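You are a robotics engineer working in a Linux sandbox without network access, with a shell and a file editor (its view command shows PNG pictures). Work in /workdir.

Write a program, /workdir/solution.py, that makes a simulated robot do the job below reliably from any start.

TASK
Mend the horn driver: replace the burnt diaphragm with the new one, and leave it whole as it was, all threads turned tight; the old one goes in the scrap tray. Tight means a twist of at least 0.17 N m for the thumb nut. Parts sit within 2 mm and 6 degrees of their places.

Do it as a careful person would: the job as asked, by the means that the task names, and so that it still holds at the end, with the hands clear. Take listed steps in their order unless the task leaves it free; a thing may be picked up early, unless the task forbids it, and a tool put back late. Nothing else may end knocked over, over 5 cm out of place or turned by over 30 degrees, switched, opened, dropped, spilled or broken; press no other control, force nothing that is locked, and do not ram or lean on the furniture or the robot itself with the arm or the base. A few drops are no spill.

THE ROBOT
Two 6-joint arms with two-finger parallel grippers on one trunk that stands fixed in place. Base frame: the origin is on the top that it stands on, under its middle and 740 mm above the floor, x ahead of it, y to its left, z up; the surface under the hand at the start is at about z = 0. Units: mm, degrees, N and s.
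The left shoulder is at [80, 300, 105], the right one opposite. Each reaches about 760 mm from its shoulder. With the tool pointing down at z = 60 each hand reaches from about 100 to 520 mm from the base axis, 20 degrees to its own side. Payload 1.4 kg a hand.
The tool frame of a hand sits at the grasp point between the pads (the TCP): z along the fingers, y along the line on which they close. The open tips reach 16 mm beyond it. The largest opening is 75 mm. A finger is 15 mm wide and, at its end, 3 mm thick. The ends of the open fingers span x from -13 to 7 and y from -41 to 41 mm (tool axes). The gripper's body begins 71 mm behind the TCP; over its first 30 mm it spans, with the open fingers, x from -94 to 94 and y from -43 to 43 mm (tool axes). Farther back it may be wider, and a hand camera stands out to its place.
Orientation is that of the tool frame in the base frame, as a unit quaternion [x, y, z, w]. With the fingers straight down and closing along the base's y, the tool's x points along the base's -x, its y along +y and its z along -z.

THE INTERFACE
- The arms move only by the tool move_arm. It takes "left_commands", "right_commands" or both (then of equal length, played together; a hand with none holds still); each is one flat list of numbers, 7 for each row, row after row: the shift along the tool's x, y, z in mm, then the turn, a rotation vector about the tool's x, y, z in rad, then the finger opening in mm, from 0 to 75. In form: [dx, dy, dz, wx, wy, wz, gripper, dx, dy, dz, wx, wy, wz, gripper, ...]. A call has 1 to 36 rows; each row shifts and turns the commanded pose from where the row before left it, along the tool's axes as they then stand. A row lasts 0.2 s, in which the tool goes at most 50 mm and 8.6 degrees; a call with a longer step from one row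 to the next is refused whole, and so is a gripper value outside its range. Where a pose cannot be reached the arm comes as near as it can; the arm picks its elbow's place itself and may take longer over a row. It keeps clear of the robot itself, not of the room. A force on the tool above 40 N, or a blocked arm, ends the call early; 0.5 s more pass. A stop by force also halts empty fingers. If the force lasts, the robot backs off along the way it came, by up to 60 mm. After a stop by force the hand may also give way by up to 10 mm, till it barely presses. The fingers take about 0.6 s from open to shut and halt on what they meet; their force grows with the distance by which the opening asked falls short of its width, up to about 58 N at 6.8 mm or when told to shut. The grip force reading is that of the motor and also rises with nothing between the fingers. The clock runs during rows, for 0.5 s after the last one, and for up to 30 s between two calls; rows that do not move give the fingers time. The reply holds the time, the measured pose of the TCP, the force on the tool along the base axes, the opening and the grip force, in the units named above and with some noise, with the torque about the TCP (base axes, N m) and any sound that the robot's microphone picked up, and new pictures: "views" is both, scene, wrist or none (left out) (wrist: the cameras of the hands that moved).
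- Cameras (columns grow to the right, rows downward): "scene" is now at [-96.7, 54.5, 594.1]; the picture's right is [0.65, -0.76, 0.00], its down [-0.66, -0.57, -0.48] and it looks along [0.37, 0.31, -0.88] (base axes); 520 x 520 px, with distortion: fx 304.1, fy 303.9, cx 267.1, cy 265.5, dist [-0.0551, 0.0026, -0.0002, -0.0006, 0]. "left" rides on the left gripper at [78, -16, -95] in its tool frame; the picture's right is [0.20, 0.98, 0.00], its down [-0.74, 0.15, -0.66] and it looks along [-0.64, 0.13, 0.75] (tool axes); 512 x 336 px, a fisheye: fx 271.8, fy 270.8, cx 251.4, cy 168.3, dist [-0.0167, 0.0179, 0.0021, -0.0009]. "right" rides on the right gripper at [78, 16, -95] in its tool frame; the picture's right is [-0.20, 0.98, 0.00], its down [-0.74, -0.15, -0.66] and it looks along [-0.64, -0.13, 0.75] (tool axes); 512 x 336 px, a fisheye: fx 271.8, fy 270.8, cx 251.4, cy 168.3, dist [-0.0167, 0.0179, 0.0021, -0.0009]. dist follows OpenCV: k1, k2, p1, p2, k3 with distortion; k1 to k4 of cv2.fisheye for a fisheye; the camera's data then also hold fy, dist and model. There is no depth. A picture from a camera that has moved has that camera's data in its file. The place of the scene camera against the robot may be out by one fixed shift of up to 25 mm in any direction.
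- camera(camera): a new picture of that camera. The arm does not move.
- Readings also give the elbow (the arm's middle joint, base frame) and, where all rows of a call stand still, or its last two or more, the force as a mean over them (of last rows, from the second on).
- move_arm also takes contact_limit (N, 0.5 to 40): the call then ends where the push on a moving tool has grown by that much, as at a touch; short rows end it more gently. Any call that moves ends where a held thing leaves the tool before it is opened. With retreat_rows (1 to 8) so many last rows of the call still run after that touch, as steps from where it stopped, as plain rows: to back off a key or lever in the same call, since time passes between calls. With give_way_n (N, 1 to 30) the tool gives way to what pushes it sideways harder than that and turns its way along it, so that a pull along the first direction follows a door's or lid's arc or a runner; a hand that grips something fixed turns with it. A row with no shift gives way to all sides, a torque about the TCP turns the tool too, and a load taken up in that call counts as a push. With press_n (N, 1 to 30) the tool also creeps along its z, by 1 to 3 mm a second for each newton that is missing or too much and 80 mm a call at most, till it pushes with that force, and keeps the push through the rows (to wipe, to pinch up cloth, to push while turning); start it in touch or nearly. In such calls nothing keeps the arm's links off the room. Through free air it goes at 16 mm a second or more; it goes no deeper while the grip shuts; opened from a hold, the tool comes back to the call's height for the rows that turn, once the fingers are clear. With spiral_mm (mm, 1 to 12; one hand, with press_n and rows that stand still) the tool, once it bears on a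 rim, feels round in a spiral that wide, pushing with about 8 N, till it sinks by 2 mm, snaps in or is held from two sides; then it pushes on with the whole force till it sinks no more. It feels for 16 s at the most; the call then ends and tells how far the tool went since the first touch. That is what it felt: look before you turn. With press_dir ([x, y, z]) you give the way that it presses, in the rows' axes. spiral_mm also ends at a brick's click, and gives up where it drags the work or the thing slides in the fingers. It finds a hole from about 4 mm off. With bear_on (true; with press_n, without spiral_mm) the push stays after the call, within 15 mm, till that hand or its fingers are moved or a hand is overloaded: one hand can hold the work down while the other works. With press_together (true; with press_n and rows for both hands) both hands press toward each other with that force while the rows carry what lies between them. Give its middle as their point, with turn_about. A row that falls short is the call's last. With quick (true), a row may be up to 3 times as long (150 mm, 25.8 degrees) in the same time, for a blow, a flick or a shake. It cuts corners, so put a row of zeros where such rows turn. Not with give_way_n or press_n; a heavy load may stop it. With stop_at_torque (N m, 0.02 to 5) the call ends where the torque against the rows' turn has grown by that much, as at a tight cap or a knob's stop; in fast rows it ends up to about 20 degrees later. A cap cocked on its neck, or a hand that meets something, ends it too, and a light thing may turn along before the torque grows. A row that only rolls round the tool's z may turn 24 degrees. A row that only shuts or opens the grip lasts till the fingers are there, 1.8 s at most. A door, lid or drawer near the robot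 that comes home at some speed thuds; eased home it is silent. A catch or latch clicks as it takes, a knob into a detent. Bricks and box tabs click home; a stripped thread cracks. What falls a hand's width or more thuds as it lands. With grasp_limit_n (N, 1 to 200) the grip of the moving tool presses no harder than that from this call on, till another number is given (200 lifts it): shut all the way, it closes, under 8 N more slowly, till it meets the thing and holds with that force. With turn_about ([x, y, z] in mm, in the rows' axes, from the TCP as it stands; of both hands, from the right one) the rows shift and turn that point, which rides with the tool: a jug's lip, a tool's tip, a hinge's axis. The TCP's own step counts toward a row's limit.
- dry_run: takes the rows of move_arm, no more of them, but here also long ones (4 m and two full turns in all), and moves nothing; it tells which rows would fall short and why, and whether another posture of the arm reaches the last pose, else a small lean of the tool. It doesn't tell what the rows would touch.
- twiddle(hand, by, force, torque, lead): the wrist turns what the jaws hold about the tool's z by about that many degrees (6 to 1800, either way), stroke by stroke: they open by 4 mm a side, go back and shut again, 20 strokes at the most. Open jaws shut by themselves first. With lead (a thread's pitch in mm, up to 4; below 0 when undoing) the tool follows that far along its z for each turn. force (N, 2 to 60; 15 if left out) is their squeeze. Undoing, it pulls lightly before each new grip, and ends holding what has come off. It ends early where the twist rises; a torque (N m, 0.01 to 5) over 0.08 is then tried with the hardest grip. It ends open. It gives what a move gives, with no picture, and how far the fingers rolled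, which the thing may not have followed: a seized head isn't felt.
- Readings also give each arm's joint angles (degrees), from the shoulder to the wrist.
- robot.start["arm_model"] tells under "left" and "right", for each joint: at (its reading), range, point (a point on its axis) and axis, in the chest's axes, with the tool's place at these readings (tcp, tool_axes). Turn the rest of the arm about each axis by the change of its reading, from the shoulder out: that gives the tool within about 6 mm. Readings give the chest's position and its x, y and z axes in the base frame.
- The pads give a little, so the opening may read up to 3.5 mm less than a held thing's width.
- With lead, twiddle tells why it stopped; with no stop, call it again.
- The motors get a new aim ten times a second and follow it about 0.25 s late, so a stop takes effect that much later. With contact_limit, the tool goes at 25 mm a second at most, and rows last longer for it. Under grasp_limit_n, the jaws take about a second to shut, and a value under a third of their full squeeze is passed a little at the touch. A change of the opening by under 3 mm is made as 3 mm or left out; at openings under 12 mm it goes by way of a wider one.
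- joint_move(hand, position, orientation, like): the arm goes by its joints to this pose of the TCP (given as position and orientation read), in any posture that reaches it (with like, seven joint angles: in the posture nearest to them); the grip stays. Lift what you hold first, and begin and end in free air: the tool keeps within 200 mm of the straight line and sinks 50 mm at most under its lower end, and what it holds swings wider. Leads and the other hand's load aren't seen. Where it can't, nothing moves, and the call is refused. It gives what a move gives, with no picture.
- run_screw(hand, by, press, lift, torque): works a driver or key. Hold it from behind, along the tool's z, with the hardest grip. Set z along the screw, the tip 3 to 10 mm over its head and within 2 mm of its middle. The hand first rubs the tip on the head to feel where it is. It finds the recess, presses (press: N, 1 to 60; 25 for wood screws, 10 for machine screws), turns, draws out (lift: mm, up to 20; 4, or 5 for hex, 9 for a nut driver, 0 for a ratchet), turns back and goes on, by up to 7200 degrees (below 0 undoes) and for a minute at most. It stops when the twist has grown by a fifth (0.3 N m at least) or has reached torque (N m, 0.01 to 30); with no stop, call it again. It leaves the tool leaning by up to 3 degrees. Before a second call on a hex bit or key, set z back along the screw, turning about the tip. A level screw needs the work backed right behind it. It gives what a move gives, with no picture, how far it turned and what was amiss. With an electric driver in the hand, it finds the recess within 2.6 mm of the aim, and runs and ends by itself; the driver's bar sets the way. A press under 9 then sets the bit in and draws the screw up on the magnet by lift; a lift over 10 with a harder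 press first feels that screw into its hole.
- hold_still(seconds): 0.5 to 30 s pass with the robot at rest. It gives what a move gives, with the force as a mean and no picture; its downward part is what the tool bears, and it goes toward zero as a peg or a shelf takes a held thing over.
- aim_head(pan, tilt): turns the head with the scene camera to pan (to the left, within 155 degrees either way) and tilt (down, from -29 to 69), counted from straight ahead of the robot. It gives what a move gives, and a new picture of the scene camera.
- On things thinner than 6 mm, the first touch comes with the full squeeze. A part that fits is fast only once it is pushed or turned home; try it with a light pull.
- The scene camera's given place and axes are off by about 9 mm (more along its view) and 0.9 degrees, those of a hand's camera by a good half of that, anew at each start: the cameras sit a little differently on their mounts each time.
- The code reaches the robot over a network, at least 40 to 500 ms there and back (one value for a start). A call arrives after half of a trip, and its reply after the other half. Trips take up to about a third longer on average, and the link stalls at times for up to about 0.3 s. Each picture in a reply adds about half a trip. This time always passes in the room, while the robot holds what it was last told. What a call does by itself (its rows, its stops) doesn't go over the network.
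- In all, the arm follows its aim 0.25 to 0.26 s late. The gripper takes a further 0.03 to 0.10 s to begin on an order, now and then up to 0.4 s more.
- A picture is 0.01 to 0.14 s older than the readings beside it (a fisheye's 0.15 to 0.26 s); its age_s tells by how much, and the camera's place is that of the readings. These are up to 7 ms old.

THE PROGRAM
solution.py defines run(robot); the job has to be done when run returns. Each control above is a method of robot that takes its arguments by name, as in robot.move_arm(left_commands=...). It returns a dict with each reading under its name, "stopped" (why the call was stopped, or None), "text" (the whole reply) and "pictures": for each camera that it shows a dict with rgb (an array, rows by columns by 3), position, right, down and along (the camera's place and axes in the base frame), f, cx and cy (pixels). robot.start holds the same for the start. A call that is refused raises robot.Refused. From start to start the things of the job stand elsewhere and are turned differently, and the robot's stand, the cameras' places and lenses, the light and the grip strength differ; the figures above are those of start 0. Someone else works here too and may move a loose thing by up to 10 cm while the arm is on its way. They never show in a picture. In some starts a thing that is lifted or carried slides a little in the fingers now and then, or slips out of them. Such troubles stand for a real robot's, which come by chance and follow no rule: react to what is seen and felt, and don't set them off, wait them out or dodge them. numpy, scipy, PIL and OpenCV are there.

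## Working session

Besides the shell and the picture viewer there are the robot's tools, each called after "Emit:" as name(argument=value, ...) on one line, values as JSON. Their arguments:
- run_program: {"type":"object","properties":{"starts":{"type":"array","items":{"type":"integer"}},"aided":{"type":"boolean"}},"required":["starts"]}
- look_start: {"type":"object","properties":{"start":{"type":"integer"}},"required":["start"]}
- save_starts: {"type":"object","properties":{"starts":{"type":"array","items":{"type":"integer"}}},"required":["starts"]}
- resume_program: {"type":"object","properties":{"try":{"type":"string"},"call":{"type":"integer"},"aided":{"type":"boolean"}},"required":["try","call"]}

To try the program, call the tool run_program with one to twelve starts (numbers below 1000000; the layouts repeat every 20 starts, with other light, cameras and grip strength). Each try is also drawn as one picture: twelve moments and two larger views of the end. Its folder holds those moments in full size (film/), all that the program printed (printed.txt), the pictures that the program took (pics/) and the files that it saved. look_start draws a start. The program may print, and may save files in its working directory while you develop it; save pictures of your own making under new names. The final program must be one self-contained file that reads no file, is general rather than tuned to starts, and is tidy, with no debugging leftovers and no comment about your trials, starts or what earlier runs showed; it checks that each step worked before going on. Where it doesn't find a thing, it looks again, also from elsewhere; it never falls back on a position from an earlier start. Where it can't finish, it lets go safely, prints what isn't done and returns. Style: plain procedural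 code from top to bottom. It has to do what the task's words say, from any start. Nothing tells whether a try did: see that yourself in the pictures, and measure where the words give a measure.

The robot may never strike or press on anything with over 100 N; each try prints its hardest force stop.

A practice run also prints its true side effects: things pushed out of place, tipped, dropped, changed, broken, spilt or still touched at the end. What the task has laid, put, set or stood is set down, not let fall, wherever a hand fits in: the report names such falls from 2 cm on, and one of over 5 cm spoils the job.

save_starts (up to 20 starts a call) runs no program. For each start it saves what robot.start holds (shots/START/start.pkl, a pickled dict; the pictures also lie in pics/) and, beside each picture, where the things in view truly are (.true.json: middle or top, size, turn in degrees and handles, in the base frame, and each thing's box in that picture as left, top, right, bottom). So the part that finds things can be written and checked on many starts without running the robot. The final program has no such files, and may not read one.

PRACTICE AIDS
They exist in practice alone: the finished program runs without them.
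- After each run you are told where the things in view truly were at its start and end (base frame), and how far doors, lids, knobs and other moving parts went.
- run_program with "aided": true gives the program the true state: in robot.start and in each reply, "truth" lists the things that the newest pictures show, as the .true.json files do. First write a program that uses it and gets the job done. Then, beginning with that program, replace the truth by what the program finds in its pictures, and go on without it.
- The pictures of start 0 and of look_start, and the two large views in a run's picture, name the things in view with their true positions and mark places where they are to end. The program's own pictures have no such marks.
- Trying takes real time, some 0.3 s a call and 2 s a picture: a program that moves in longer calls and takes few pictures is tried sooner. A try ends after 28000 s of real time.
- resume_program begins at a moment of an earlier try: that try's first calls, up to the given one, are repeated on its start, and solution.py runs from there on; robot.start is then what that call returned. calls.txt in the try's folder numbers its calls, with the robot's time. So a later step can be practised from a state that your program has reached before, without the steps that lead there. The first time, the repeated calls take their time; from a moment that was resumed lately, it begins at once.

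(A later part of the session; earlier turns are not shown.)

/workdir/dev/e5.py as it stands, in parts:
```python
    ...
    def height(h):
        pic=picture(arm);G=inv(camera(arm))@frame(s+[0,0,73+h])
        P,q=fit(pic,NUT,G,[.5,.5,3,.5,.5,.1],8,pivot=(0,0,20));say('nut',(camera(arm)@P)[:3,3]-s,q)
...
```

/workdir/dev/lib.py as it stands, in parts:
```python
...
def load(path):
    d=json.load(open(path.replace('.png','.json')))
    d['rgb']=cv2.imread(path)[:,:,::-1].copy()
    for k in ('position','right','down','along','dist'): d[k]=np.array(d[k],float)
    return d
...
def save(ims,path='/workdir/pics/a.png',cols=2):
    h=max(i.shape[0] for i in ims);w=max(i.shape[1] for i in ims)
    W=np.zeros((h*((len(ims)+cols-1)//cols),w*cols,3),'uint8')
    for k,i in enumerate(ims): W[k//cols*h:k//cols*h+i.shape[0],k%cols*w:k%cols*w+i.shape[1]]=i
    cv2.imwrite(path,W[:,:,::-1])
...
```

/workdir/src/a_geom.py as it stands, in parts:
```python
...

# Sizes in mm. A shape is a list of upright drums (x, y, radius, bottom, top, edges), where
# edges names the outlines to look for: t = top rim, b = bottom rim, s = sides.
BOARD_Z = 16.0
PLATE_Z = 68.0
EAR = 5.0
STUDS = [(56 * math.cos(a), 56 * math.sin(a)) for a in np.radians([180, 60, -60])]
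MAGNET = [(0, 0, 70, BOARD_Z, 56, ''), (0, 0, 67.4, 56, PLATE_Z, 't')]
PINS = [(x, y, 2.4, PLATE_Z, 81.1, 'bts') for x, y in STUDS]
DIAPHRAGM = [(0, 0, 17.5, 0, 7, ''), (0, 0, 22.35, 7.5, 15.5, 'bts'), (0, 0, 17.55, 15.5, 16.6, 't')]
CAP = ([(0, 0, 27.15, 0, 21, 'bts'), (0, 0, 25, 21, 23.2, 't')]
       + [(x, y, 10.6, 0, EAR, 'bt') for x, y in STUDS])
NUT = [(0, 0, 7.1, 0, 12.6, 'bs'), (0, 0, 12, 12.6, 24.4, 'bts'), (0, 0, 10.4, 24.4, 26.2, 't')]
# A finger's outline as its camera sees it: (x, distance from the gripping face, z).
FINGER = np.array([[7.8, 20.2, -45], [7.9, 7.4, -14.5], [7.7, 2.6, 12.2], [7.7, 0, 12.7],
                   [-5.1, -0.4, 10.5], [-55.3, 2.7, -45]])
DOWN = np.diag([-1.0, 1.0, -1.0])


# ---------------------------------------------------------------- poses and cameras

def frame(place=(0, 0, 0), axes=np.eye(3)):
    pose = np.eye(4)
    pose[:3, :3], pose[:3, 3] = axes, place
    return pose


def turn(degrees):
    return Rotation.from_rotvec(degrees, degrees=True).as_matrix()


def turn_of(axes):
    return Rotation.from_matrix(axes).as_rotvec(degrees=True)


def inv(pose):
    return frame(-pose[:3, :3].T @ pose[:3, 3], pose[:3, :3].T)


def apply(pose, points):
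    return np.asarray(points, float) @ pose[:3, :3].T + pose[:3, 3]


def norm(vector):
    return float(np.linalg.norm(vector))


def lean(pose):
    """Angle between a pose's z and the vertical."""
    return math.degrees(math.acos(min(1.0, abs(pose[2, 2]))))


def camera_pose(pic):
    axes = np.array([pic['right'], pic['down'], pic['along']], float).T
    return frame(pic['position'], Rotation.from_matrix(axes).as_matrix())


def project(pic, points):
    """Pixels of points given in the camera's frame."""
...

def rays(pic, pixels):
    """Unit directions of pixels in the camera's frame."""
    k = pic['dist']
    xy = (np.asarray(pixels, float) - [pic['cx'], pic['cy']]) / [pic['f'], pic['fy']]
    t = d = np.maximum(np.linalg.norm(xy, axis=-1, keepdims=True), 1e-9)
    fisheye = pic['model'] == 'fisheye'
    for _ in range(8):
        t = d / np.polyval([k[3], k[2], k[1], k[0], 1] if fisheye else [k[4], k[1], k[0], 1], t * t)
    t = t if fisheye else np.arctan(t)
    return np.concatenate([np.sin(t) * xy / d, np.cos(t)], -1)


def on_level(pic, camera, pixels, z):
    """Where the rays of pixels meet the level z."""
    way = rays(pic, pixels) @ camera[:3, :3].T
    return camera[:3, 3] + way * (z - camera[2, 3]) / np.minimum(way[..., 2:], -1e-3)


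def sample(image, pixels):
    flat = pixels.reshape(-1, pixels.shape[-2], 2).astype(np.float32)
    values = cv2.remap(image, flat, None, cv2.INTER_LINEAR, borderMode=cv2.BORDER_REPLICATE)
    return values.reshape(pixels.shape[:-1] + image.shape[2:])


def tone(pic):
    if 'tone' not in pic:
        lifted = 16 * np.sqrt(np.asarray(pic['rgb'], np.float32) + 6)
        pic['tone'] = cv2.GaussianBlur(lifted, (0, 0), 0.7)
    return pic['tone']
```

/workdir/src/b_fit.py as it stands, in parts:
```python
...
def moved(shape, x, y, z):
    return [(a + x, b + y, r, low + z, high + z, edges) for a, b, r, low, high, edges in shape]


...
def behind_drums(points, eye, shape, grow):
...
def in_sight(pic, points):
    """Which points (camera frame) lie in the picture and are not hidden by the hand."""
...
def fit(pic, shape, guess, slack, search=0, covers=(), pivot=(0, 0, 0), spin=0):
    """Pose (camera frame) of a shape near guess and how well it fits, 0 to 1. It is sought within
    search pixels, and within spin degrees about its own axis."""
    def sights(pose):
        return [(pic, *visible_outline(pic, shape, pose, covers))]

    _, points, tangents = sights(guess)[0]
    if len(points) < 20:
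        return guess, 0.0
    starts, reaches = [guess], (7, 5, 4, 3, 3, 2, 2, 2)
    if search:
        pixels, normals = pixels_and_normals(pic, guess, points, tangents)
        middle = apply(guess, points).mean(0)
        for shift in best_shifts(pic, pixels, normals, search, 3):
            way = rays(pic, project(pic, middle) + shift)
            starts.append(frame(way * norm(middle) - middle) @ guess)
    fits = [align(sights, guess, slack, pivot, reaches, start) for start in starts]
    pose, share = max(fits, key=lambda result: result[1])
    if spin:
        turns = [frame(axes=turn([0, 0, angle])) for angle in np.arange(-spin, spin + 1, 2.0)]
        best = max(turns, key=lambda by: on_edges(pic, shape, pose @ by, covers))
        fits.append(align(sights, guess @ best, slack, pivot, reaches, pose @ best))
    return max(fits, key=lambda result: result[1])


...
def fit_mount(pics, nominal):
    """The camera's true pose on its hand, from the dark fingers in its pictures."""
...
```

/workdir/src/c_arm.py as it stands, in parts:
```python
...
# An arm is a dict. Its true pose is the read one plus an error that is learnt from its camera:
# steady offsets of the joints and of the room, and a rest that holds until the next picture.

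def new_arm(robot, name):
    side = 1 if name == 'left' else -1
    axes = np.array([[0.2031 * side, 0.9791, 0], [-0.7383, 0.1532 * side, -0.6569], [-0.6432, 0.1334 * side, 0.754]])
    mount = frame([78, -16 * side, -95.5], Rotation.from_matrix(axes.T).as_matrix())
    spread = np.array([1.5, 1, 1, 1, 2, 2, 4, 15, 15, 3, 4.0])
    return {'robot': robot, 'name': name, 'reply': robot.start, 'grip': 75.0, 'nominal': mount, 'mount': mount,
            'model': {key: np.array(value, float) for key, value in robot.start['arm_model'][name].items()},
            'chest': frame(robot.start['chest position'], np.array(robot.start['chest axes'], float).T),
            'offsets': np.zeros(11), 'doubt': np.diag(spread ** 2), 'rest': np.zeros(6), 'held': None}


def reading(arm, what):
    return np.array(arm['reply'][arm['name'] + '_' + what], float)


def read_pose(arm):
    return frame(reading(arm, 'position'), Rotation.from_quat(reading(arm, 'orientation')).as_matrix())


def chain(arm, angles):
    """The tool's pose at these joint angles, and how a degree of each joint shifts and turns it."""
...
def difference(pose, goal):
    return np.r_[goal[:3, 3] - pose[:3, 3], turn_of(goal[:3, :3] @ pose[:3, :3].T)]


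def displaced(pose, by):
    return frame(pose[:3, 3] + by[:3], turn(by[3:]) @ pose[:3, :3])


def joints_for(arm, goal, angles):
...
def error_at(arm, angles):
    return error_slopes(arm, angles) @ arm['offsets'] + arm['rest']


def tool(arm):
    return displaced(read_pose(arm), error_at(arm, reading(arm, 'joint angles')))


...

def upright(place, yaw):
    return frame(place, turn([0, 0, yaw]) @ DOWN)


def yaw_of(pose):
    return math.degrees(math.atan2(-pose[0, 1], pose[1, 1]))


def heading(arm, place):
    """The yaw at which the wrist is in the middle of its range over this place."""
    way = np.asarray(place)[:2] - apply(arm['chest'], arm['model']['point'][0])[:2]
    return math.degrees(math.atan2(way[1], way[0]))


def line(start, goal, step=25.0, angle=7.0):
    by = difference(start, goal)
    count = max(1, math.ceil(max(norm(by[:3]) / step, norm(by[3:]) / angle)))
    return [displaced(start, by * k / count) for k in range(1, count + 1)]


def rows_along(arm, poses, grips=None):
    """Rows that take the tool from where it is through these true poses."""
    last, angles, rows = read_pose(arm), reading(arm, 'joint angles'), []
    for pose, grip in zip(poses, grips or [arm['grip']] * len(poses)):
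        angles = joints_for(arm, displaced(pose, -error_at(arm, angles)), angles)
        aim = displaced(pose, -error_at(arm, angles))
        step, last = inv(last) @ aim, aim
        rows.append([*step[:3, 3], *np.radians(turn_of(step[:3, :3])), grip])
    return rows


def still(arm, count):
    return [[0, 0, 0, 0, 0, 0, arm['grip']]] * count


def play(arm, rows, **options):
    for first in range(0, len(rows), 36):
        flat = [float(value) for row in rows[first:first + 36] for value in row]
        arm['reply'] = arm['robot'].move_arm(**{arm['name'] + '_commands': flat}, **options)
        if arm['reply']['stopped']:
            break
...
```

View /workdir/pics/a.png

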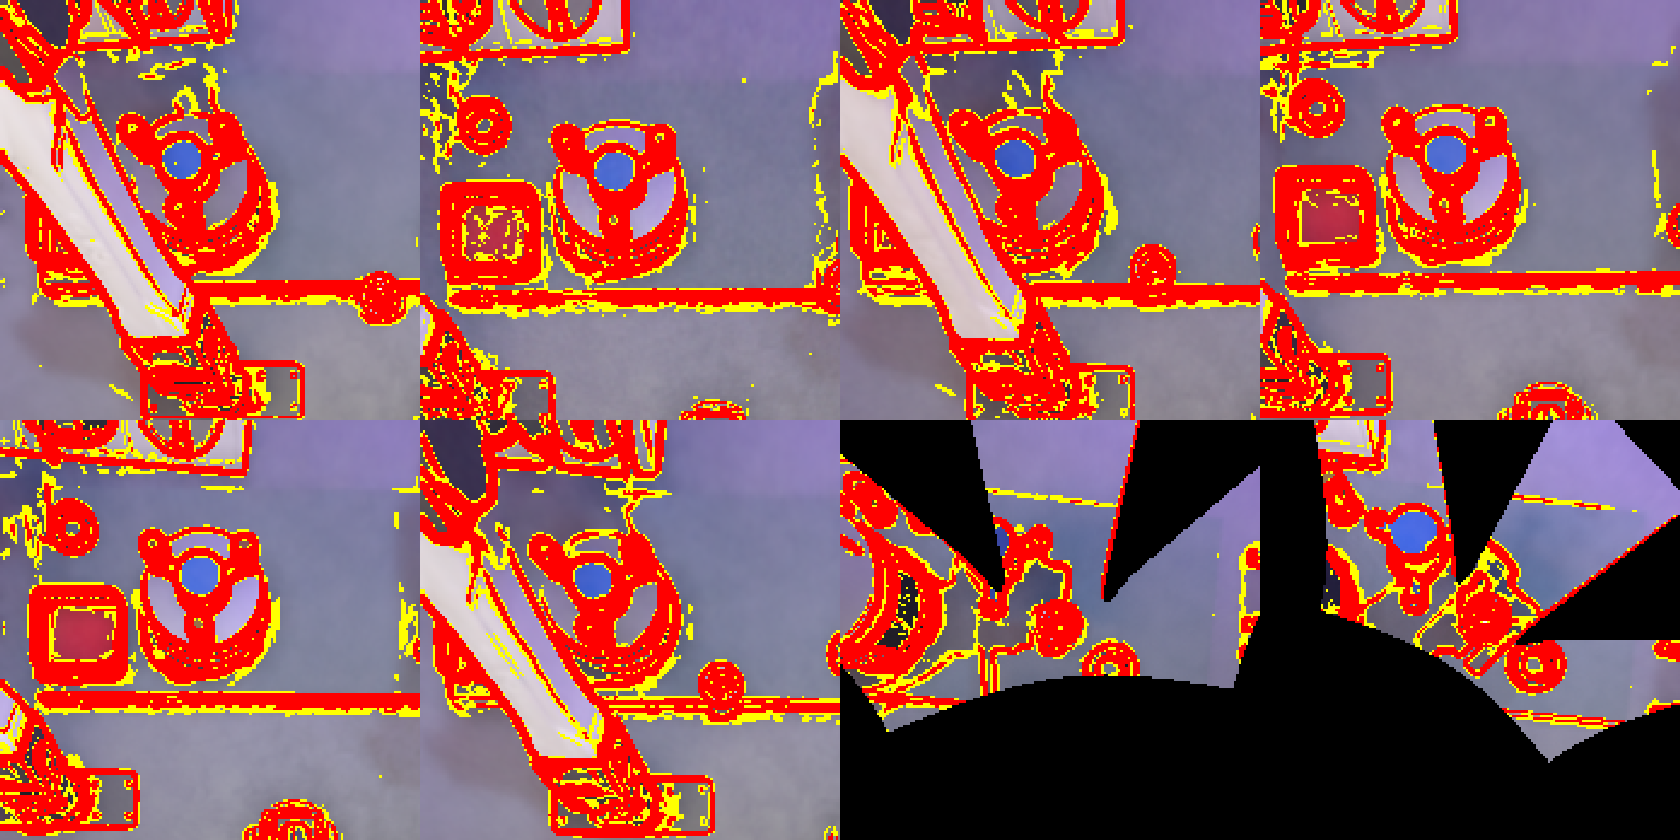

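```bash
cd /workdir; python3 - <<'E'
s=open('src/a_geom.py').read()
a=s.index('# Sizes in mm.');b=s.index('# ---------------------------------------------------------------- poses')
s=s[:a]+'''# Sizes in mm. A shape is a list of upright drums (x, y, radius, bottom, top, edges), where
# edges names the outlines to look for: t = top rim, b = bottom rim, s = sides.
BOARD_Z = 16.0
PLATE_Z = 68.0
TRAVEL_Z = 135.0
STUDS = [(56 * math.cos(a), 56 * math.sin(a)) for a in np.radians([180, 60, -60])]
MAGNET = ([(0, 0, 70, BOARD_Z, 56, ''), (0, 0, 67.4, 56, PLATE_Z, 't')]
          + [(x, y, 2.4, PLATE_Z, 81.1, 'bts') for x, y in STUDS])
# The parts. Each shows a circle of this radius and colour at the height top. It is held with the
# TCP at the height hold, and meets its seat when it is still lead above it.
NUT = {'name': 'thumb nut', 'top': 24.5, 'radius': 11.7, 'colour': 'brass', 'span': 12, 'symmetry': 0,
       'hold': 27, 'opening': 40, 'force': 35, 'lead': 2,
       'shape': [(0, 0, 7.1, 0, 12.6, 'bs'), (0, 0, 12, 12.6, 24.4, 'bts'), (0, 0, 10.4, 24.4, 26.2, 't')]}
CAP = {'name': 'back cap', 'top': 22, 'radius': 27.15, 'colour': 'blue', 'span': 67, 'symmetry': 120,
       'hold': 24, 'opening': 72, 'force': 25, 'lead': 13,
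       'shape': ([(0, 0, 27.15, 0, 21, 'bts'), (0, 0, 25, 21, 23.2, 't')]
                 + [(x, y, 10.6, 0, 5, 'bt') for x, y in STUDS] + [(x, y, 3.4, 4.9, 5, 't') for x, y in STUDS])}
NEW = {'name': 'new diaphragm', 'top': 16, 'radius': 22.6, 'colour': 'bright', 'span': 23, 'symmetry': 0,
       'hold': 24, 'opening': 60, 'force': 8, 'lead': 6,
       'shape': [(0, 0, 17.5, 0, 6, ''), (0, 0, 22.6, 6.6, 15.5, 'bts'), (0, 0, 17.2, 15.5, 16.6, 't')]}
BURNT = dict(NEW, name='burnt diaphragm', colour='dark', force=12,
             shape=[(0, 0, 17.5, 0, 7, ''), (0, 0, 22.35, 7.5, 15.5, 'bts'), (0, 0, 17.55, 15.5, 16.6, 't')])
TRAY = {'side': 94, 'floor': 20, 'rim': 42}
# The nuts: height of the foot when home and when off the thread, and the turn between, in degrees.
HOME_Z, FREE_Z, THREAD = 73.0, 79.0, 2160
# A finger's outline as its camera sees it: (x, distance from the gripping face, z).
FINGER = np.array([[7.8, 20.2, -45], [7.9, 7.4, -14.5], [7.7, 2.6, 12.2], [7.7, 0, 12.7],
                   [-5.1, -0.4, 10.5], [-55.3, 2.7, -45]])
DOWN = np.diag([-1.0, 1.0, -1.0])


class Mishap(Exception):
    """A step did not work out."""


'''+s[b:]
s=s.replace('''def lean(pose):''','''def wrap(angle, period=360):
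    return (angle + period / 2) % period - period / 2


def about_z(angle):
    return frame(axes=turn([0, 0, angle]))


def raised(pose, height):
    return frame([0, 0, height]) @ pose


def lean(pose):''')
s=s.replace('''    """Angle between a pose's z and the vertical."""
    return math.degrees(math.acos(min(1.0, abs(pose[2, 2]))))''','''    """Angle between a part's axis and the vertical."""
    return math.degrees(math.acos(np.clip(pose[2, 2], -1, 1)))


def levelled(pose):
    return frame(pose[:3, 3], turn([0, 0, math.degrees(math.atan2(pose[1, 0] - pose[0, 1], pose[0, 0] + pose[1, 1]))]))''')
a=s.index('def rays');b=s.index('def on_level');c=s.index('def sample')
s=s[:b]+s[c:]
open('src/a_geom.py','w').write(s)
s=open('src/b_fit.py').read()
s=s.replace("turns = [frame(axes=turn([0, 0, angle])) for","turns = [about_z(angle) for")
open('src/b_fit.py','w').write(s)
E
cat > src/c_find.py <<'E'


# ---------------------------------------------------------------- finding things in a picture

def plan_view(pic, camera, middle, span, z, step):
    """The picture laid flat on the level z: its grid of places, their tones and which are in sight."""
    ticks = np.arange(-span, span + 0.1, step)
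    grid = np.stack(np.broadcast_arrays(middle[0] + ticks, middle[1] + ticks[:, None], z), -1)
    points = apply(inv(camera), grid)
    seen = in_sight(pic, points.reshape(-1, 3)).reshape(grid.shape[:2])
    return grid, sample(tone(pic), project(pic, points)), seen


def tint(pic, tones, colour):
    """How much these tones of the picture have the named colour, 0 to 1."""
    red, green, blue = np.moveaxis(np.log(tones), -1, 0)
    usual = math.log(np.median(tone(pic)[::4, ::4, 1]))
    amount = {'blue': np.minimum(blue - red - 0.3, 3 * (green - red)),
              'red': np.minimum(red - green, red - blue + 0.2) - 0.45,
              'brass': np.minimum(red - blue - 0.03, 0.65 - red + green),
              'bright': red - usual - 0.05,
              'dark': np.minimum(usual - green - 0.1, 0.65 - red + green)}[colour]
    return np.clip(amount / 0.2, 0, 1)


def peaks(merit, apart, count):
    merit, found = merit.copy(), []
    for _ in range(count):
        v, u = np.unravel_index(merit.argmax(), merit.shape)
        found.append(((v, u), float(merit[v, u])))
        cv2.circle(merit, (int(u), int(v)), int(apart), -9.0, -1)
    return found


def cell_offsets(reach):
    ticks = np.arange(-math.ceil(reach), math.ceil(reach) + 1)
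    return ticks + 1j * ticks[:, None]


def blend(values, weights):
    return cv2.filter2D(values.astype(float), -1, weights.astype(float), borderType=cv2.BORDER_CONSTANT)


def circles(pic, camera, part, foot, middle, span):
    """The likeliest places of a part that stands on the level foot, within span of middle."""
    step = min(part['radius'] / 10, 3.0)
    grid, tones, seen = plan_view(pic, camera, middle, span + part['radius'], foot + part['top'], step)
    offsets = cell_offsets(15 * max(part['radius'] / step / 10, 1))
    away = np.abs(offsets) * step / part['radius']
    slope = cv2.Sobel(tones, -1, 1, 0) / 8 + 1j * cv2.Sobel(tones, -1, 0, 1) / 8
    field = (slope ** 2).sum(2) / ((np.abs(slope) ** 2).sum(2) + 25) * seen
    ring = np.exp(-0.5 * ((away - 1) * part['radius'] / (0.6 * step + 0.02 * part['radius'])) ** 2)
    ring = ring / ring.sum() * np.exp(2j * np.angle(offsets))
    inside, outside = away < 0.95, (away > 1.2) & (away < 1.5)
    merit = (blend(field.real, ring.real) + blend(field.imag, ring.imag)
             + blend(tint(pic, tones, part['colour']) * seen, inside / inside.sum() - outside / outside.sum()))
    return [(np.r_[grid[cell][:2], foot], value) for cell, value in peaks(merit, part['radius'] / step, 3) if value > 0.45]


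def coloured(pic, part, pose):
    """How much the top of a part at pose (camera frame) has that part's colour."""
    spots = cell_offsets(6).ravel() * part['radius'] / 6
    spots = spots[np.abs(spots) < 0.92 * part['radius']]
    points = apply(pose, np.c_[spots.real, spots.imag, np.full(len(spots), part['top'])])
    seen = in_sight(pic, points)
    return float((tint(pic, sample(tone(pic), project(pic, points)), part['colour']) * seen).sum() / (seen.sum() + 5))


def tray_in(pic, camera, middle, span):
    """The middle of the red scrap tray, or None."""
    grid, tones, seen = plan_view(pic, camera, middle, span, TRAY['rim'] - 6, 3.0)
    red = tint(pic, tones, 'red')
    offsets, best = cell_offsets(TRAY['side'] / 3) * 3, (0.3, None)
    for angle in np.radians(np.arange(0, 90, 7.5)):
        turned = offsets * np.exp(1j * angle)
        square = np.maximum(np.abs(turned.real), np.abs(turned.imag)) < TRAY['side'] / 2 + 2
        (cell, value), = peaks(blend((1.5 * red - 0.5) * seen, square / square.sum()), 1, 1)
        if value > best[0]:
            best = value, grid[cell]
    return best[1]


def free_board(pic, camera, driver):
    """Bare places of the board round the driver, as rows of x, y and the room round them."""
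    grid, tones, seen = plan_view(pic, camera, driver, 330, BOARD_Z, 3.0)
    logs = np.log(tones)
    edges = np.sqrt((cv2.Sobel(logs, -1, 1, 0) ** 2 + cv2.Sobel(logs, -1, 0, 1) ** 2).sum(2)) / 8
    hues = logs - logs.mean(2, keepdims=True)
    away = np.linalg.norm(grid[..., :2] - driver[:2], axis=2)
    bare = seen & (edges < 0.05) & (away > 72)
    usual = np.median(hues[bare & (away < 140)], 0)
    bare = (bare & (np.linalg.norm(hues - usual, axis=2) < 0.07)).astype(np.uint8)
    reached = bare * (away < 95).astype(np.uint8)
    for _ in range(80):
        reached = cv2.dilate(reached, cv2.getStructuringElement(cv2.MORPH_CROSS, (3, 3))) * bare
    room = 3 * cv2.distanceTransform(bare, cv2.DIST_L2, 5) * reached
    places = np.dstack([grid[..., :2], room])[::2, ::2].reshape(-1, 3)
    return places[places[:, 2] > 10]
E
git mv 2>/dev/null; mv src/c_arm.py src/d_arm.py; rm src/d_find.py
python3 - <<'E'
s=open('/workdir/src/d_arm.py').read()
s=s.replace('''    return {'robot': robot, 'name': name, 'reply': robot.start, 'grip': 75.0, 'nominal': mount, 'mount': mount,
            'model': {key: np.array(value, float) for key, value in robot.start['arm_model'][name].items()},
            'chest': frame(robot.start['chest position'], np.array(robot.start['chest axes'], float).T),
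            'offsets': np.zeros(11), 'doubt': np.diag(spread ** 2), 'rest': np.zeros(6), 'held': None}
''','''    arm = {'robot': robot, 'name': name, 'reply': robot.start, 'grip': 75.0, 'mount': mount, 'calibrated': False,
           'model': {key: np.array(value, float) for key, value in robot.start['arm_model'][name].items()},
           'chest': frame(robot.start['chest position'], np.array(robot.start['chest axes'], float).T),
           'offsets': np.zeros(11), 'doubt': np.diag(spread ** 2), 'rest': np.zeros(6), 'held': None, 'hold': None}
    arm['base'] = apply(arm['chest'], arm['model']['point'][0])[:2]
    arm['home'] = read_pose(arm)[:3, 3]
    arm['ceilings'] = [next((z for z in np.arange(TRAVEL_Z, 20, -10)
                             if reaches(arm, upright([*arm['base'] + [r, 0], z + 5], 0))), 0.0) for r in RADII]
    return arm
''')
s=s.replace('''# steady offsets of the joints and of the room, and a rest that holds until the next picture.
''','''# steady offsets of the joints and of the room, and a rest that holds until the next picture.

RADII = np.arange(100, 521, 15)

''')
a=s.index('def upright')
s=s[:a]+'''def upright(place, yaw):
    return frame(place, turn([0, 0, yaw]) @ DOWN)


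def yaw_of(pose):
    return math.degrees(math.atan2(-pose[0, 1], pose[1, 1]))


def heading(arm, place):
    """The yaw at which the wrist is in the middle of its range over this place."""
    return math.degrees(math.atan2(place[1] - arm['base'][1], place[0] - arm['base'][0]))


def twist(arm, pose):
    return wrap(yaw_of(pose) - heading(arm, pose[:3, 3]))


def reaches(arm, pose):
    angles = joints_for(arm, pose, arm['model']['at'])
    low, high = arm['model']['range'].T
    margin = np.minimum((high - low) / 2 - 0.5, 1.0)
    return gap(chain(arm, angles)[0], pose)[0] < 1 and bool(np.all((angles > low + margin) & (angles < high - margin)))


def ceiling(arm, place):
    """How high the hand can travel over this place, pointing down."""
    return float(np.interp(norm(place[:2] - arm['base']), RADII, arm['ceilings'], 0, 0))


def gap(pose, goal):
    by = difference(pose, goal)
    return norm(by[:3]), norm(by[3:])


def rows_along(arm, poses, step=25.0, angle=7.0):
    """Rows that take the tool from where it is through these true poses."""
    here, last, angles, rows = tool(arm), read_pose(arm), reading(arm, 'joint angles'), []
    for goal in poses:
        by = difference(here, goal)
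        count = max(1, math.ceil(max(norm(by[:3]) / step, norm(by[3:]) / angle)))
        for k in range(1, count + 1):
            pose = displaced(here, by * k / count)
            angles = joints_for(arm, displaced(pose, -error_at(arm, angles)), angles)
            aim = displaced(pose, -error_at(arm, angles))
            change, last = inv(last) @ aim, aim
            rows.append([*change[:3, 3], *np.radians(turn_of(change[:3, :3]))])
        here = goal
    return rows


def still(count):
    return [[0.0] * 6] * count


def holding(arm):
    return abs(reading(arm, 'width') - 2 * arm['held']['radius'] + 1) < 3 and reading(arm, 'finger_force') > 3


def play(arm, rows, **options):
    """Run rows. Tells whether a torque limit ended them; any other stop, or a lost part, is a mishap."""
    for first in range(0, len(rows), 36):
        flat = [float(value) for row in rows[first:first + 36] for value in [*row, arm['grip']]]
        arm['reply'] = arm['robot'].move_arm(**{arm['name'] + '_commands': flat}, **options)
        stopped = arm['reply']['stopped']
        if arm['held'] and not holding(arm):
            part, arm['held'] = arm['held'], None
            part.update(pose=frame([*(tool(arm) @ arm['hold'])[:2, 3], BOARD_Z]), fitted=False)
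            raise Mishap('the %s slipped out of the fingers' % part['name'])
        if stopped and 'torque' not in stopped:
            raise Mishap(stopped)
        if stopped:
            return True
    return False


def move(arm, goal, within=3.0, tries=5):
    """Go to goal, and make up for the soft joints until the readings are within so many mm of it."""
    for _ in range(tries):
        distance, angle = gap(tool(arm), goal)
        if distance <= within and angle <= max(within, 1.5):
            break
        play(arm, rows_along(arm, [goal]))


def rise(arm):
    here = tool(arm)
    if here[2, 3] < ceiling(arm, here[:3, 3]) - 8:
        out = here @ frame([0, 0, -25])
        top = upright([*out[:2, 3], ceiling(arm, out[:3, 3])], yaw_of(here))
        play(arm, rows_along(arm, [out, top] if top[2, 3] > out[2, 3] else [top]))
        move(arm, top, 8, 2)


def travel(arm, place, yaw):
    """Rise, and go over place at the travelling height."""
    rise(arm)
    here = tool(arm)
    ends = np.array([[*here[:2, 3], twist(arm, here)], [*place[:2], wrap(yaw - heading(arm, place))]])
    count = math.ceil(max(norm(ends[1, :2] - ends[0, :2]) / 24, abs(ends[1, 2] - ends[0, 2]) / 6.5, 1))
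    poses = [upright([*p[:2], ceiling(arm, p)], heading(arm, p) + p[2]) for p in np.linspace(*ends, count + 1)[1:]]
    play(arm, rows_along(arm, poses, 35, 8))
    move(arm, poses[-1], 8, 2)


def lower(arm, goal, lead, depth):
    """Feel the way down to goal until the tool bears on something, or is depth below goal. The tool
    is kept on goal's vertical until it is lead above it. Gives the height over goal at the end."""
    heights, waits = [tool(arm)[2, 3] - goal[2, 3]], 0
    for _ in range(40):
        off = norm((tool(arm) - goal)[:2, 3])
        if heights[-1] < lead + 0.5 or reading(arm, 'wrist_force')[2] > 4:
            aim = raised(tool(arm), -2)
        elif heights[-1] < lead + 4 and off > 0.7 and waits < 5:
            aim, waits = raised(goal, heights[-1] - 0.3), waits + 1
        else:
            aim = raised(goal, heights[-1] - 2)
        play(arm, rows_along(arm, [aim]))
        heights.append(tool(arm)[2, 3] - goal[2, 3])
        stalled = len(heights) > 2 and heights[-3] - heights[-1] < 1 and reading(arm, 'wrist_force')[2] > 4
        if stalled or heights[-1] < -depth:
            break
    return heights[-1]


def set_grip(arm, opening, force=200):
    arm['grip'] = float(opening)
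    play(arm, still(2), grasp_limit_n=force)


def picture(arm):
    play(arm, still(1), views='wrist')
    return dict(arm['reply']['pictures'][arm['name']], mount=arm['mount'], width=float(reading(arm, 'width')))


def calibrate(arm):
    """Find where the camera sits against the fingers."""
    pics = []
    for opening in (45, 75):
        set_grip(arm, opening)
        pics.append(picture(arm))
    mount, share = fit_mount(pics, arm['mount'])
    if share > 0.6:
        arm.update(mount=mount, calibrated=True)
'''
open('/workdir/src/d_arm.py','w').write(s)
E
cat > dev/t7.py <<'E'
exec(open('/workdir/dev/lib.py').read())
import time,types
ims=[]
st=pickle.load(open('/workdir/shots/0/start.pkl','rb'));t0=time.time();arm=new_arm(types.SimpleNamespace(start=st),'left');print(dict(zip(RADII.tolist(),np.array(arm['ceilings']).tolist())),arm['base'],time.time()-t0,arm['model']['range'].tolist())
for s in range(20):
    p=load(f'/workdir/shots/{s}/pics/000_scene.png');C=camera_pose(p)
    T={t['name']:t for t in json.load(open(f'/workdir/shots/{s}/pics/000_scene.true.json'))['things']}
    out=[s];t0=time.time()
    for name,part,z in (('new diaphragm',NEW,16),('horn driver magnet',CAP,68)):
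        tr=np.array(T[name]['centre'][:2]);c=circles(p,C,part,z,[250,50],450)
        out.append([(int(norm(k[:2]-tr)),round(q,2)) for k,q in c])
    D=frame([*c[0][0][:2],0]);sh=MAGNET+moved(CAP['shape'],0,0,68)+sum((moved(NUT['shape'],x,y,73) for x,y in STUDS),[])
    P,q=fit(p,sh,inv(C)@D@about_z(37),[4,4,15,1,1,3],0,pivot=(0,0,80),spin=60);P=C@P
    t=tray_in(p,C,[250,50],500)
    print(*out,round(q,2),(P[:3,3]-[*tr,0]).round(),round(wrap(turn_of(P[:3,:3])[2],120),1),None if t is None else (t[:2]-D[:2,3]).round(),round(time.time()-t0,2))
    if s in(0,1,5,9,13,17):
        g,v,seen=plan_view(p,C,D[:3,3],300,16,1.5);im=(255*(np.clip((v/16)**2,0,255)/255)**.7).astype('uint8')
        for x,y,r in free_board(p,C,D[:3,3]): cv2.circle(im,(int((x-D[0,3]+300)/1.5),int((y-D[1,3]+300)/1.5)),0,(0,255,0) if r>70 else (255,255,0) if r>20 else (255,0,0),-1)
        ims.append(im.transpose(1,0,2)[::-1,::-1].copy())
save(ims,cols=3)
E
python3 dev/t7.py
```

```text
{100: 135.0, 115: 135.0, 130: 135.0, 145: 135.0, 160: 135.0, 175: 135.0, 190: 135.0, 205: 135.0, 220: 135.0, 235: 135.0, 250: 135.0, 265: 135.0, 280: 135.0, 295: 135.0, 310: 135.0, 325: 135.0, 340: 135.0, 355: 135.0, 370: 125.0, 385: 115.0, 400: 95.0, 415: 85.0, 430: 65.0, 445: 45.0, 460: 0.0, 475: 0.0, 490: 0.0, 505: 0.0, 520: 0.0} [ 60. 300.] 0.21842288970947266 [[-148.0, 173.0], [-88.0, 118.0], [0.0, 0.0], [2.0, 175.0], [-88.0, 88.0], [2.0, 178.0], [-118.0, 118.0]]
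0 [(5, 1.51), (463, 0.96), (632, 0.82)] [(4, 1.44), (293, 0.85), (226, 0.75)] 0.77 [ 2. -5.  6.] 0.6 None 0.53
1 [(6, 1.62), (343, 1.12), (245, 1.12)] [(5, 1.55), (226, 0.96), (157, 0.81)] 0.78 [-10.   3.  15.] 0.4 [-35. 160.] 0.5
2 [(10, 1.58), (374, 1.13), (270, 1.08)] [(9, 1.54), (233, 0.94), (153, 0.84)] 0.82 [ 4. -2. 11.] -0.4 [-28. 162.] 0.49
3 [(7, 1.59), (390, 1.08), (286, 1.07)] [(9, 1.53), (289, 1.14), (219, 0.92)] 0.8 [-8. 10.  9.] 0.3 [-30. 163.] 0.49
4 [(360, 1.24), (17, 1.16), (199, 1.14)] [(23, 1.45), (286, 0.88), (231, 0.86)] 0.75 [11.  6. 17.] 0.3 None 0.5
5 [(4, 1.49), (151, 0.96), (368, 0.95)] [(9, 1.48), (290, 0.88), (203, 0.5)] 0.73 [-0.  3. 12.] -0.6 None 0.47
6 [(22, 1.59), (356, 1.12), (253, 1.09)] [(19, 1.58), (222, 0.88), (135, 0.79)] 0.79 [  0. -18.   7.] 0.2 [-32. 160.] 0.53
7 [(12, 1.39), (417, 1.13), (301, 0.97)] [(22, 1.45), (231, 1.03), (284, 0.85)] 0.78 [-9. 14. 16.] 1.1 None 0.48
8 [(20, 1.65), (320, 1.1), (415, 1.09)] [(18, 1.53), (242, 0.95), (264, 0.82)] 0.8 [12. 11. 10.] 0.9 [-31. 160.] 0.51
9 [(27, 1.54), (344, 1.01), (432, 0.8)] [(31, 1.41), (268, 0.87), (192, 0.67)] 0.77 [11. 24.  7.] 1.3 None 0.48
10 [(410, 1.3), (1, 1.27), (200, 1.15)] [(6, 1.42), (292, 0.87), (235, 0.78)] 0.79 [-6.  1. 11.] 0.8 None 0.54
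11 [(24, 1.49), (367, 1.14), (256, 1.07)] [(7, 1.44), (224, 1.08), (333, 0.96)] 0.8 [-26.  -6.  31.] -0.6 [-33. 168.] 0.49
12 [(7, 1.24), (97, 1.14), (103, 1.13)] [(10, 1.5), (297, 0.85), (512, 0.56)] 0.78 [  1. -10.   3.] 0.0 None 0.46
13 [(14, 1.58), (245, 1.07), (347, 1.06)] [(14, 1.49), (292, 0.98), (216, 0.97)] 0.81 [16. -1.  1.] -0.2 [-28. 159.] 0.49
14 [(11, 1.65), (273, 1.1), (377, 1.07)] [(8, 1.49), (234, 1.01), (156, 0.78)] 0.83 [2. 8. 8.] 0.3 [-32. 157.] 0.53
15 [(21, 1.63), (251, 1.11), (234, 1.09)] [(21, 1.52), (224, 1.03), (168, 0.83)] 0.79 [12. 12. 11.] 0.3 [-30. 157.] 0.53
16 [(8, 1.47), (429, 1.31), (196, 1.08)] [(6, 1.45), (219, 1.01), (286, 0.83)] 0.78 [7. 2. 0.] 0.1 None 0.56
17 [(193, 1.16), (220, 1.14), (392, 1.07)] [(18, 1.4), (234, 0.98), (284, 0.87)] 0.82 [ 3.  9. 15.] 0.1 None 0.5
18 [(18, 1.45), (368, 1.03), (199, 0.96)] [(13, 1.49), (293, 0.79), (240, 0.58)] 0.78 [16. -6. -2.] 0.5 None 0.59
19 [(11, 1.29), (149, 1.15), (141, 1.06)] [(11, 1.42), (214, 0.96), (284, 0.81)] 0.8 [9. 6. 2.] 0.3 None 0.58
```

View /workdir/pics/a.png

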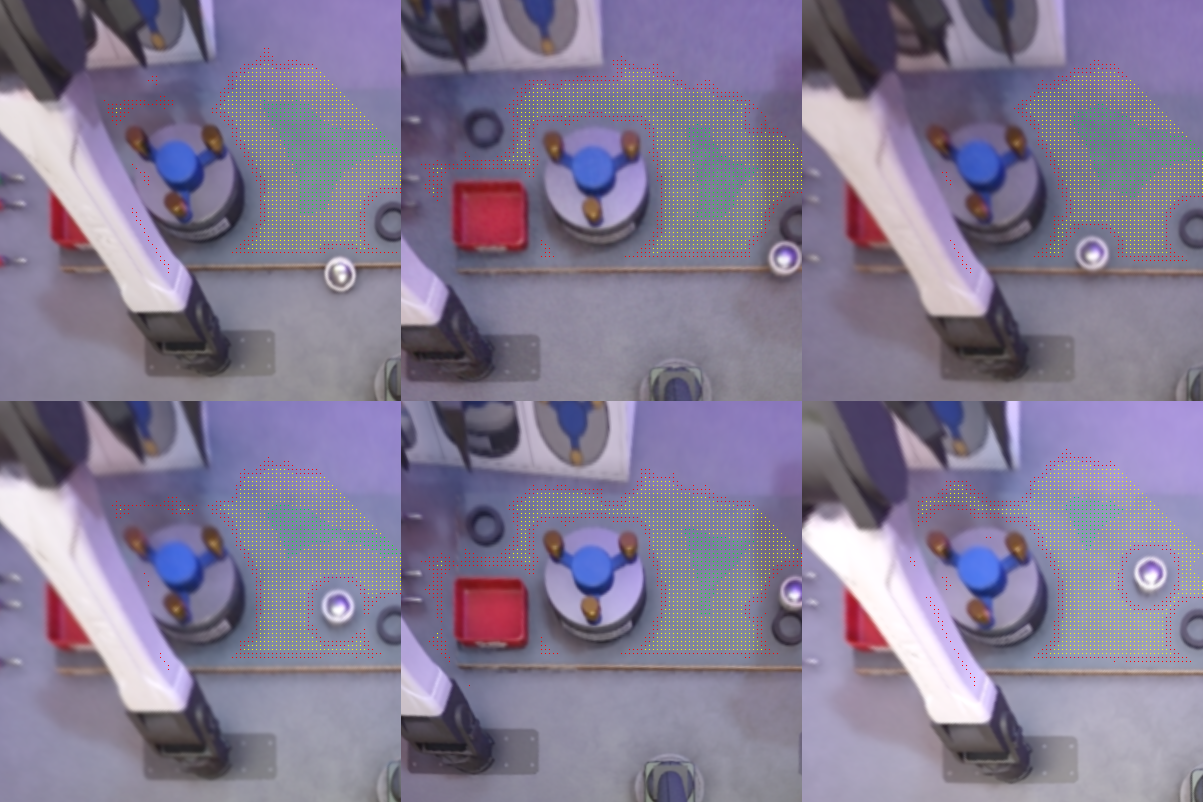

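```bash
cd /workdir; python3 - <<'E'
s=open('src/c_find.py').read()
a=s.index("    merit = (blend(field.real");b=s.index("def coloured")
s=s[:a]+'''    roundness = np.maximum(blend(field.real, ring.real) + blend(field.imag, ring.imag), 0)
    contrast = blend(tint(pic, tones, part['colour']) * seen, inside / inside.sum() - outside / outside.sum())
    found = peaks(roundness ** 2 * (0.3 + contrast), part['radius'] / step, 3)
    return [np.r_[grid[cell][:2], foot] for cell, merit in found if merit > 0.08]


'''+s[b:]
a=s.index("def free_board")
s=s[:a]+'''def bare_board(pic, camera, driver, shape):
    """A grid of places round the driver, and which of them are bare board."""
    grid, tones, seen = plan_view(pic, camera, driver[:3, 3], 300, BOARD_Z, 3.0)
    logs = np.log(tones)
    edges = np.sqrt((cv2.Sobel(logs, -1, 1, 0) ** 2 + cv2.Sobel(logs, -1, 0, 1) ** 2).sum(2)) / 8
    hues = cv2.blur(logs - logs.mean(2, keepdims=True), (3, 3))
    places = apply(inv(driver), grid)
    hidden = behind_drums(places.reshape(-1, 3), (inv(driver) @ camera)[:3, 3], shape, 10).reshape(seen.shape)
    smooth = seen & (edges < 0.05) & ~hidden
    usual = np.median(hues[smooth & (np.linalg.norm(places[..., :2], axis=2) < 150)], 0)
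    bare = (hidden | smooth & (np.linalg.norm(hues - usual, axis=2) < 0.045)).astype(np.uint8)
    reached = hidden.astype(np.uint8)
    for _ in range(70):
        reached = cv2.dilate(reached, cv2.getStructuringElement(cv2.MORPH_CROSS, (3, 3))) * bare
    return grid[..., :2], cv2.morphologyEx(reached, cv2.MORPH_CLOSE, np.ones((3, 3)))
'''
open('src/c_find.py','w').write(s)
s=open('dev/t7.py').read()
s=s.replace("out.append([(int(norm(k[:2]-tr)),round(q,2)) for k,q in c])","out.append([int(norm(k[:2]-tr)) for k in c])").replace("c[0][0][:2]","c[0][:2]")
a=s.index("        g,v,seen=plan_view");b=s.index("        ims.append")
s=s[:a]+'''        D=levelled(P);D[2,3]=0;g,v,seen=plan_view(p,C,D[:3,3],300,16,3);im=(255*(np.clip((v/16)**2,0,255)/255)**.7).astype('uint8')
        g,b=bare_board(p,C,D,sh);im[b>0,1]+=40;im=cv2.resize(im,None,fx=2,fy=2)
'''+s[b:]
s=s.replace("print(dict","(dict").replace("(0,1,5,9,13,17)","(0,1,5,8,9,13,17,19)").replace("cols=3","cols=4").replace("print(*out,round(q,2),(P[:3,3]-[*tr,0]).round(),round(wrap(turn_of(P[:3,:3])[2],120),1),None if t is None else (t[:2]-D[:2,3]).round(),round(time.time()-t0,2))","print(*out,end='; ')")
open('dev/t7.py','w').write(s)
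E
python3 dev/t7.py
```

```text
0 [5, 114, 222] [4, 293]; 1 [6, 245, 343] [5, 157, 277]; 2 [10, 374, 290] [9, 153, 275]; 3 [7, 536, 286] [10, 159, 289]; 4 [17, 362, 199] [23, 286, 217]; 5 [4, 151, 368] [9, 290]; 6 [22, 356, 253] [19, 135, 289]; 7 [12, 418, 238] [19, 284, 231]; 8 [20, 325, 320] [20, 264, 169]; 9 [27, 343, 204] [29, 268, 192]; 10 [1, 410, 200] [3, 292, 214]; 11 [22, 367, 258] [7, 154, 291]; 12 [7, 97, 103] [10, 297, 165]; 13 [14, 262, 245] [17, 154, 292]; 14 [11, 294, 273] [10, 156, 267]; 15 [21, 251, 234] [24, 168, 263]; 16 [8, 429, 195] [6, 286, 219]; 17 [10, 220, 193] [18, 284, 210]; 18 [18, 368, 200] [16, 293, 240]; 19 [11, 151, 141] [11, 284, 214]; 
```

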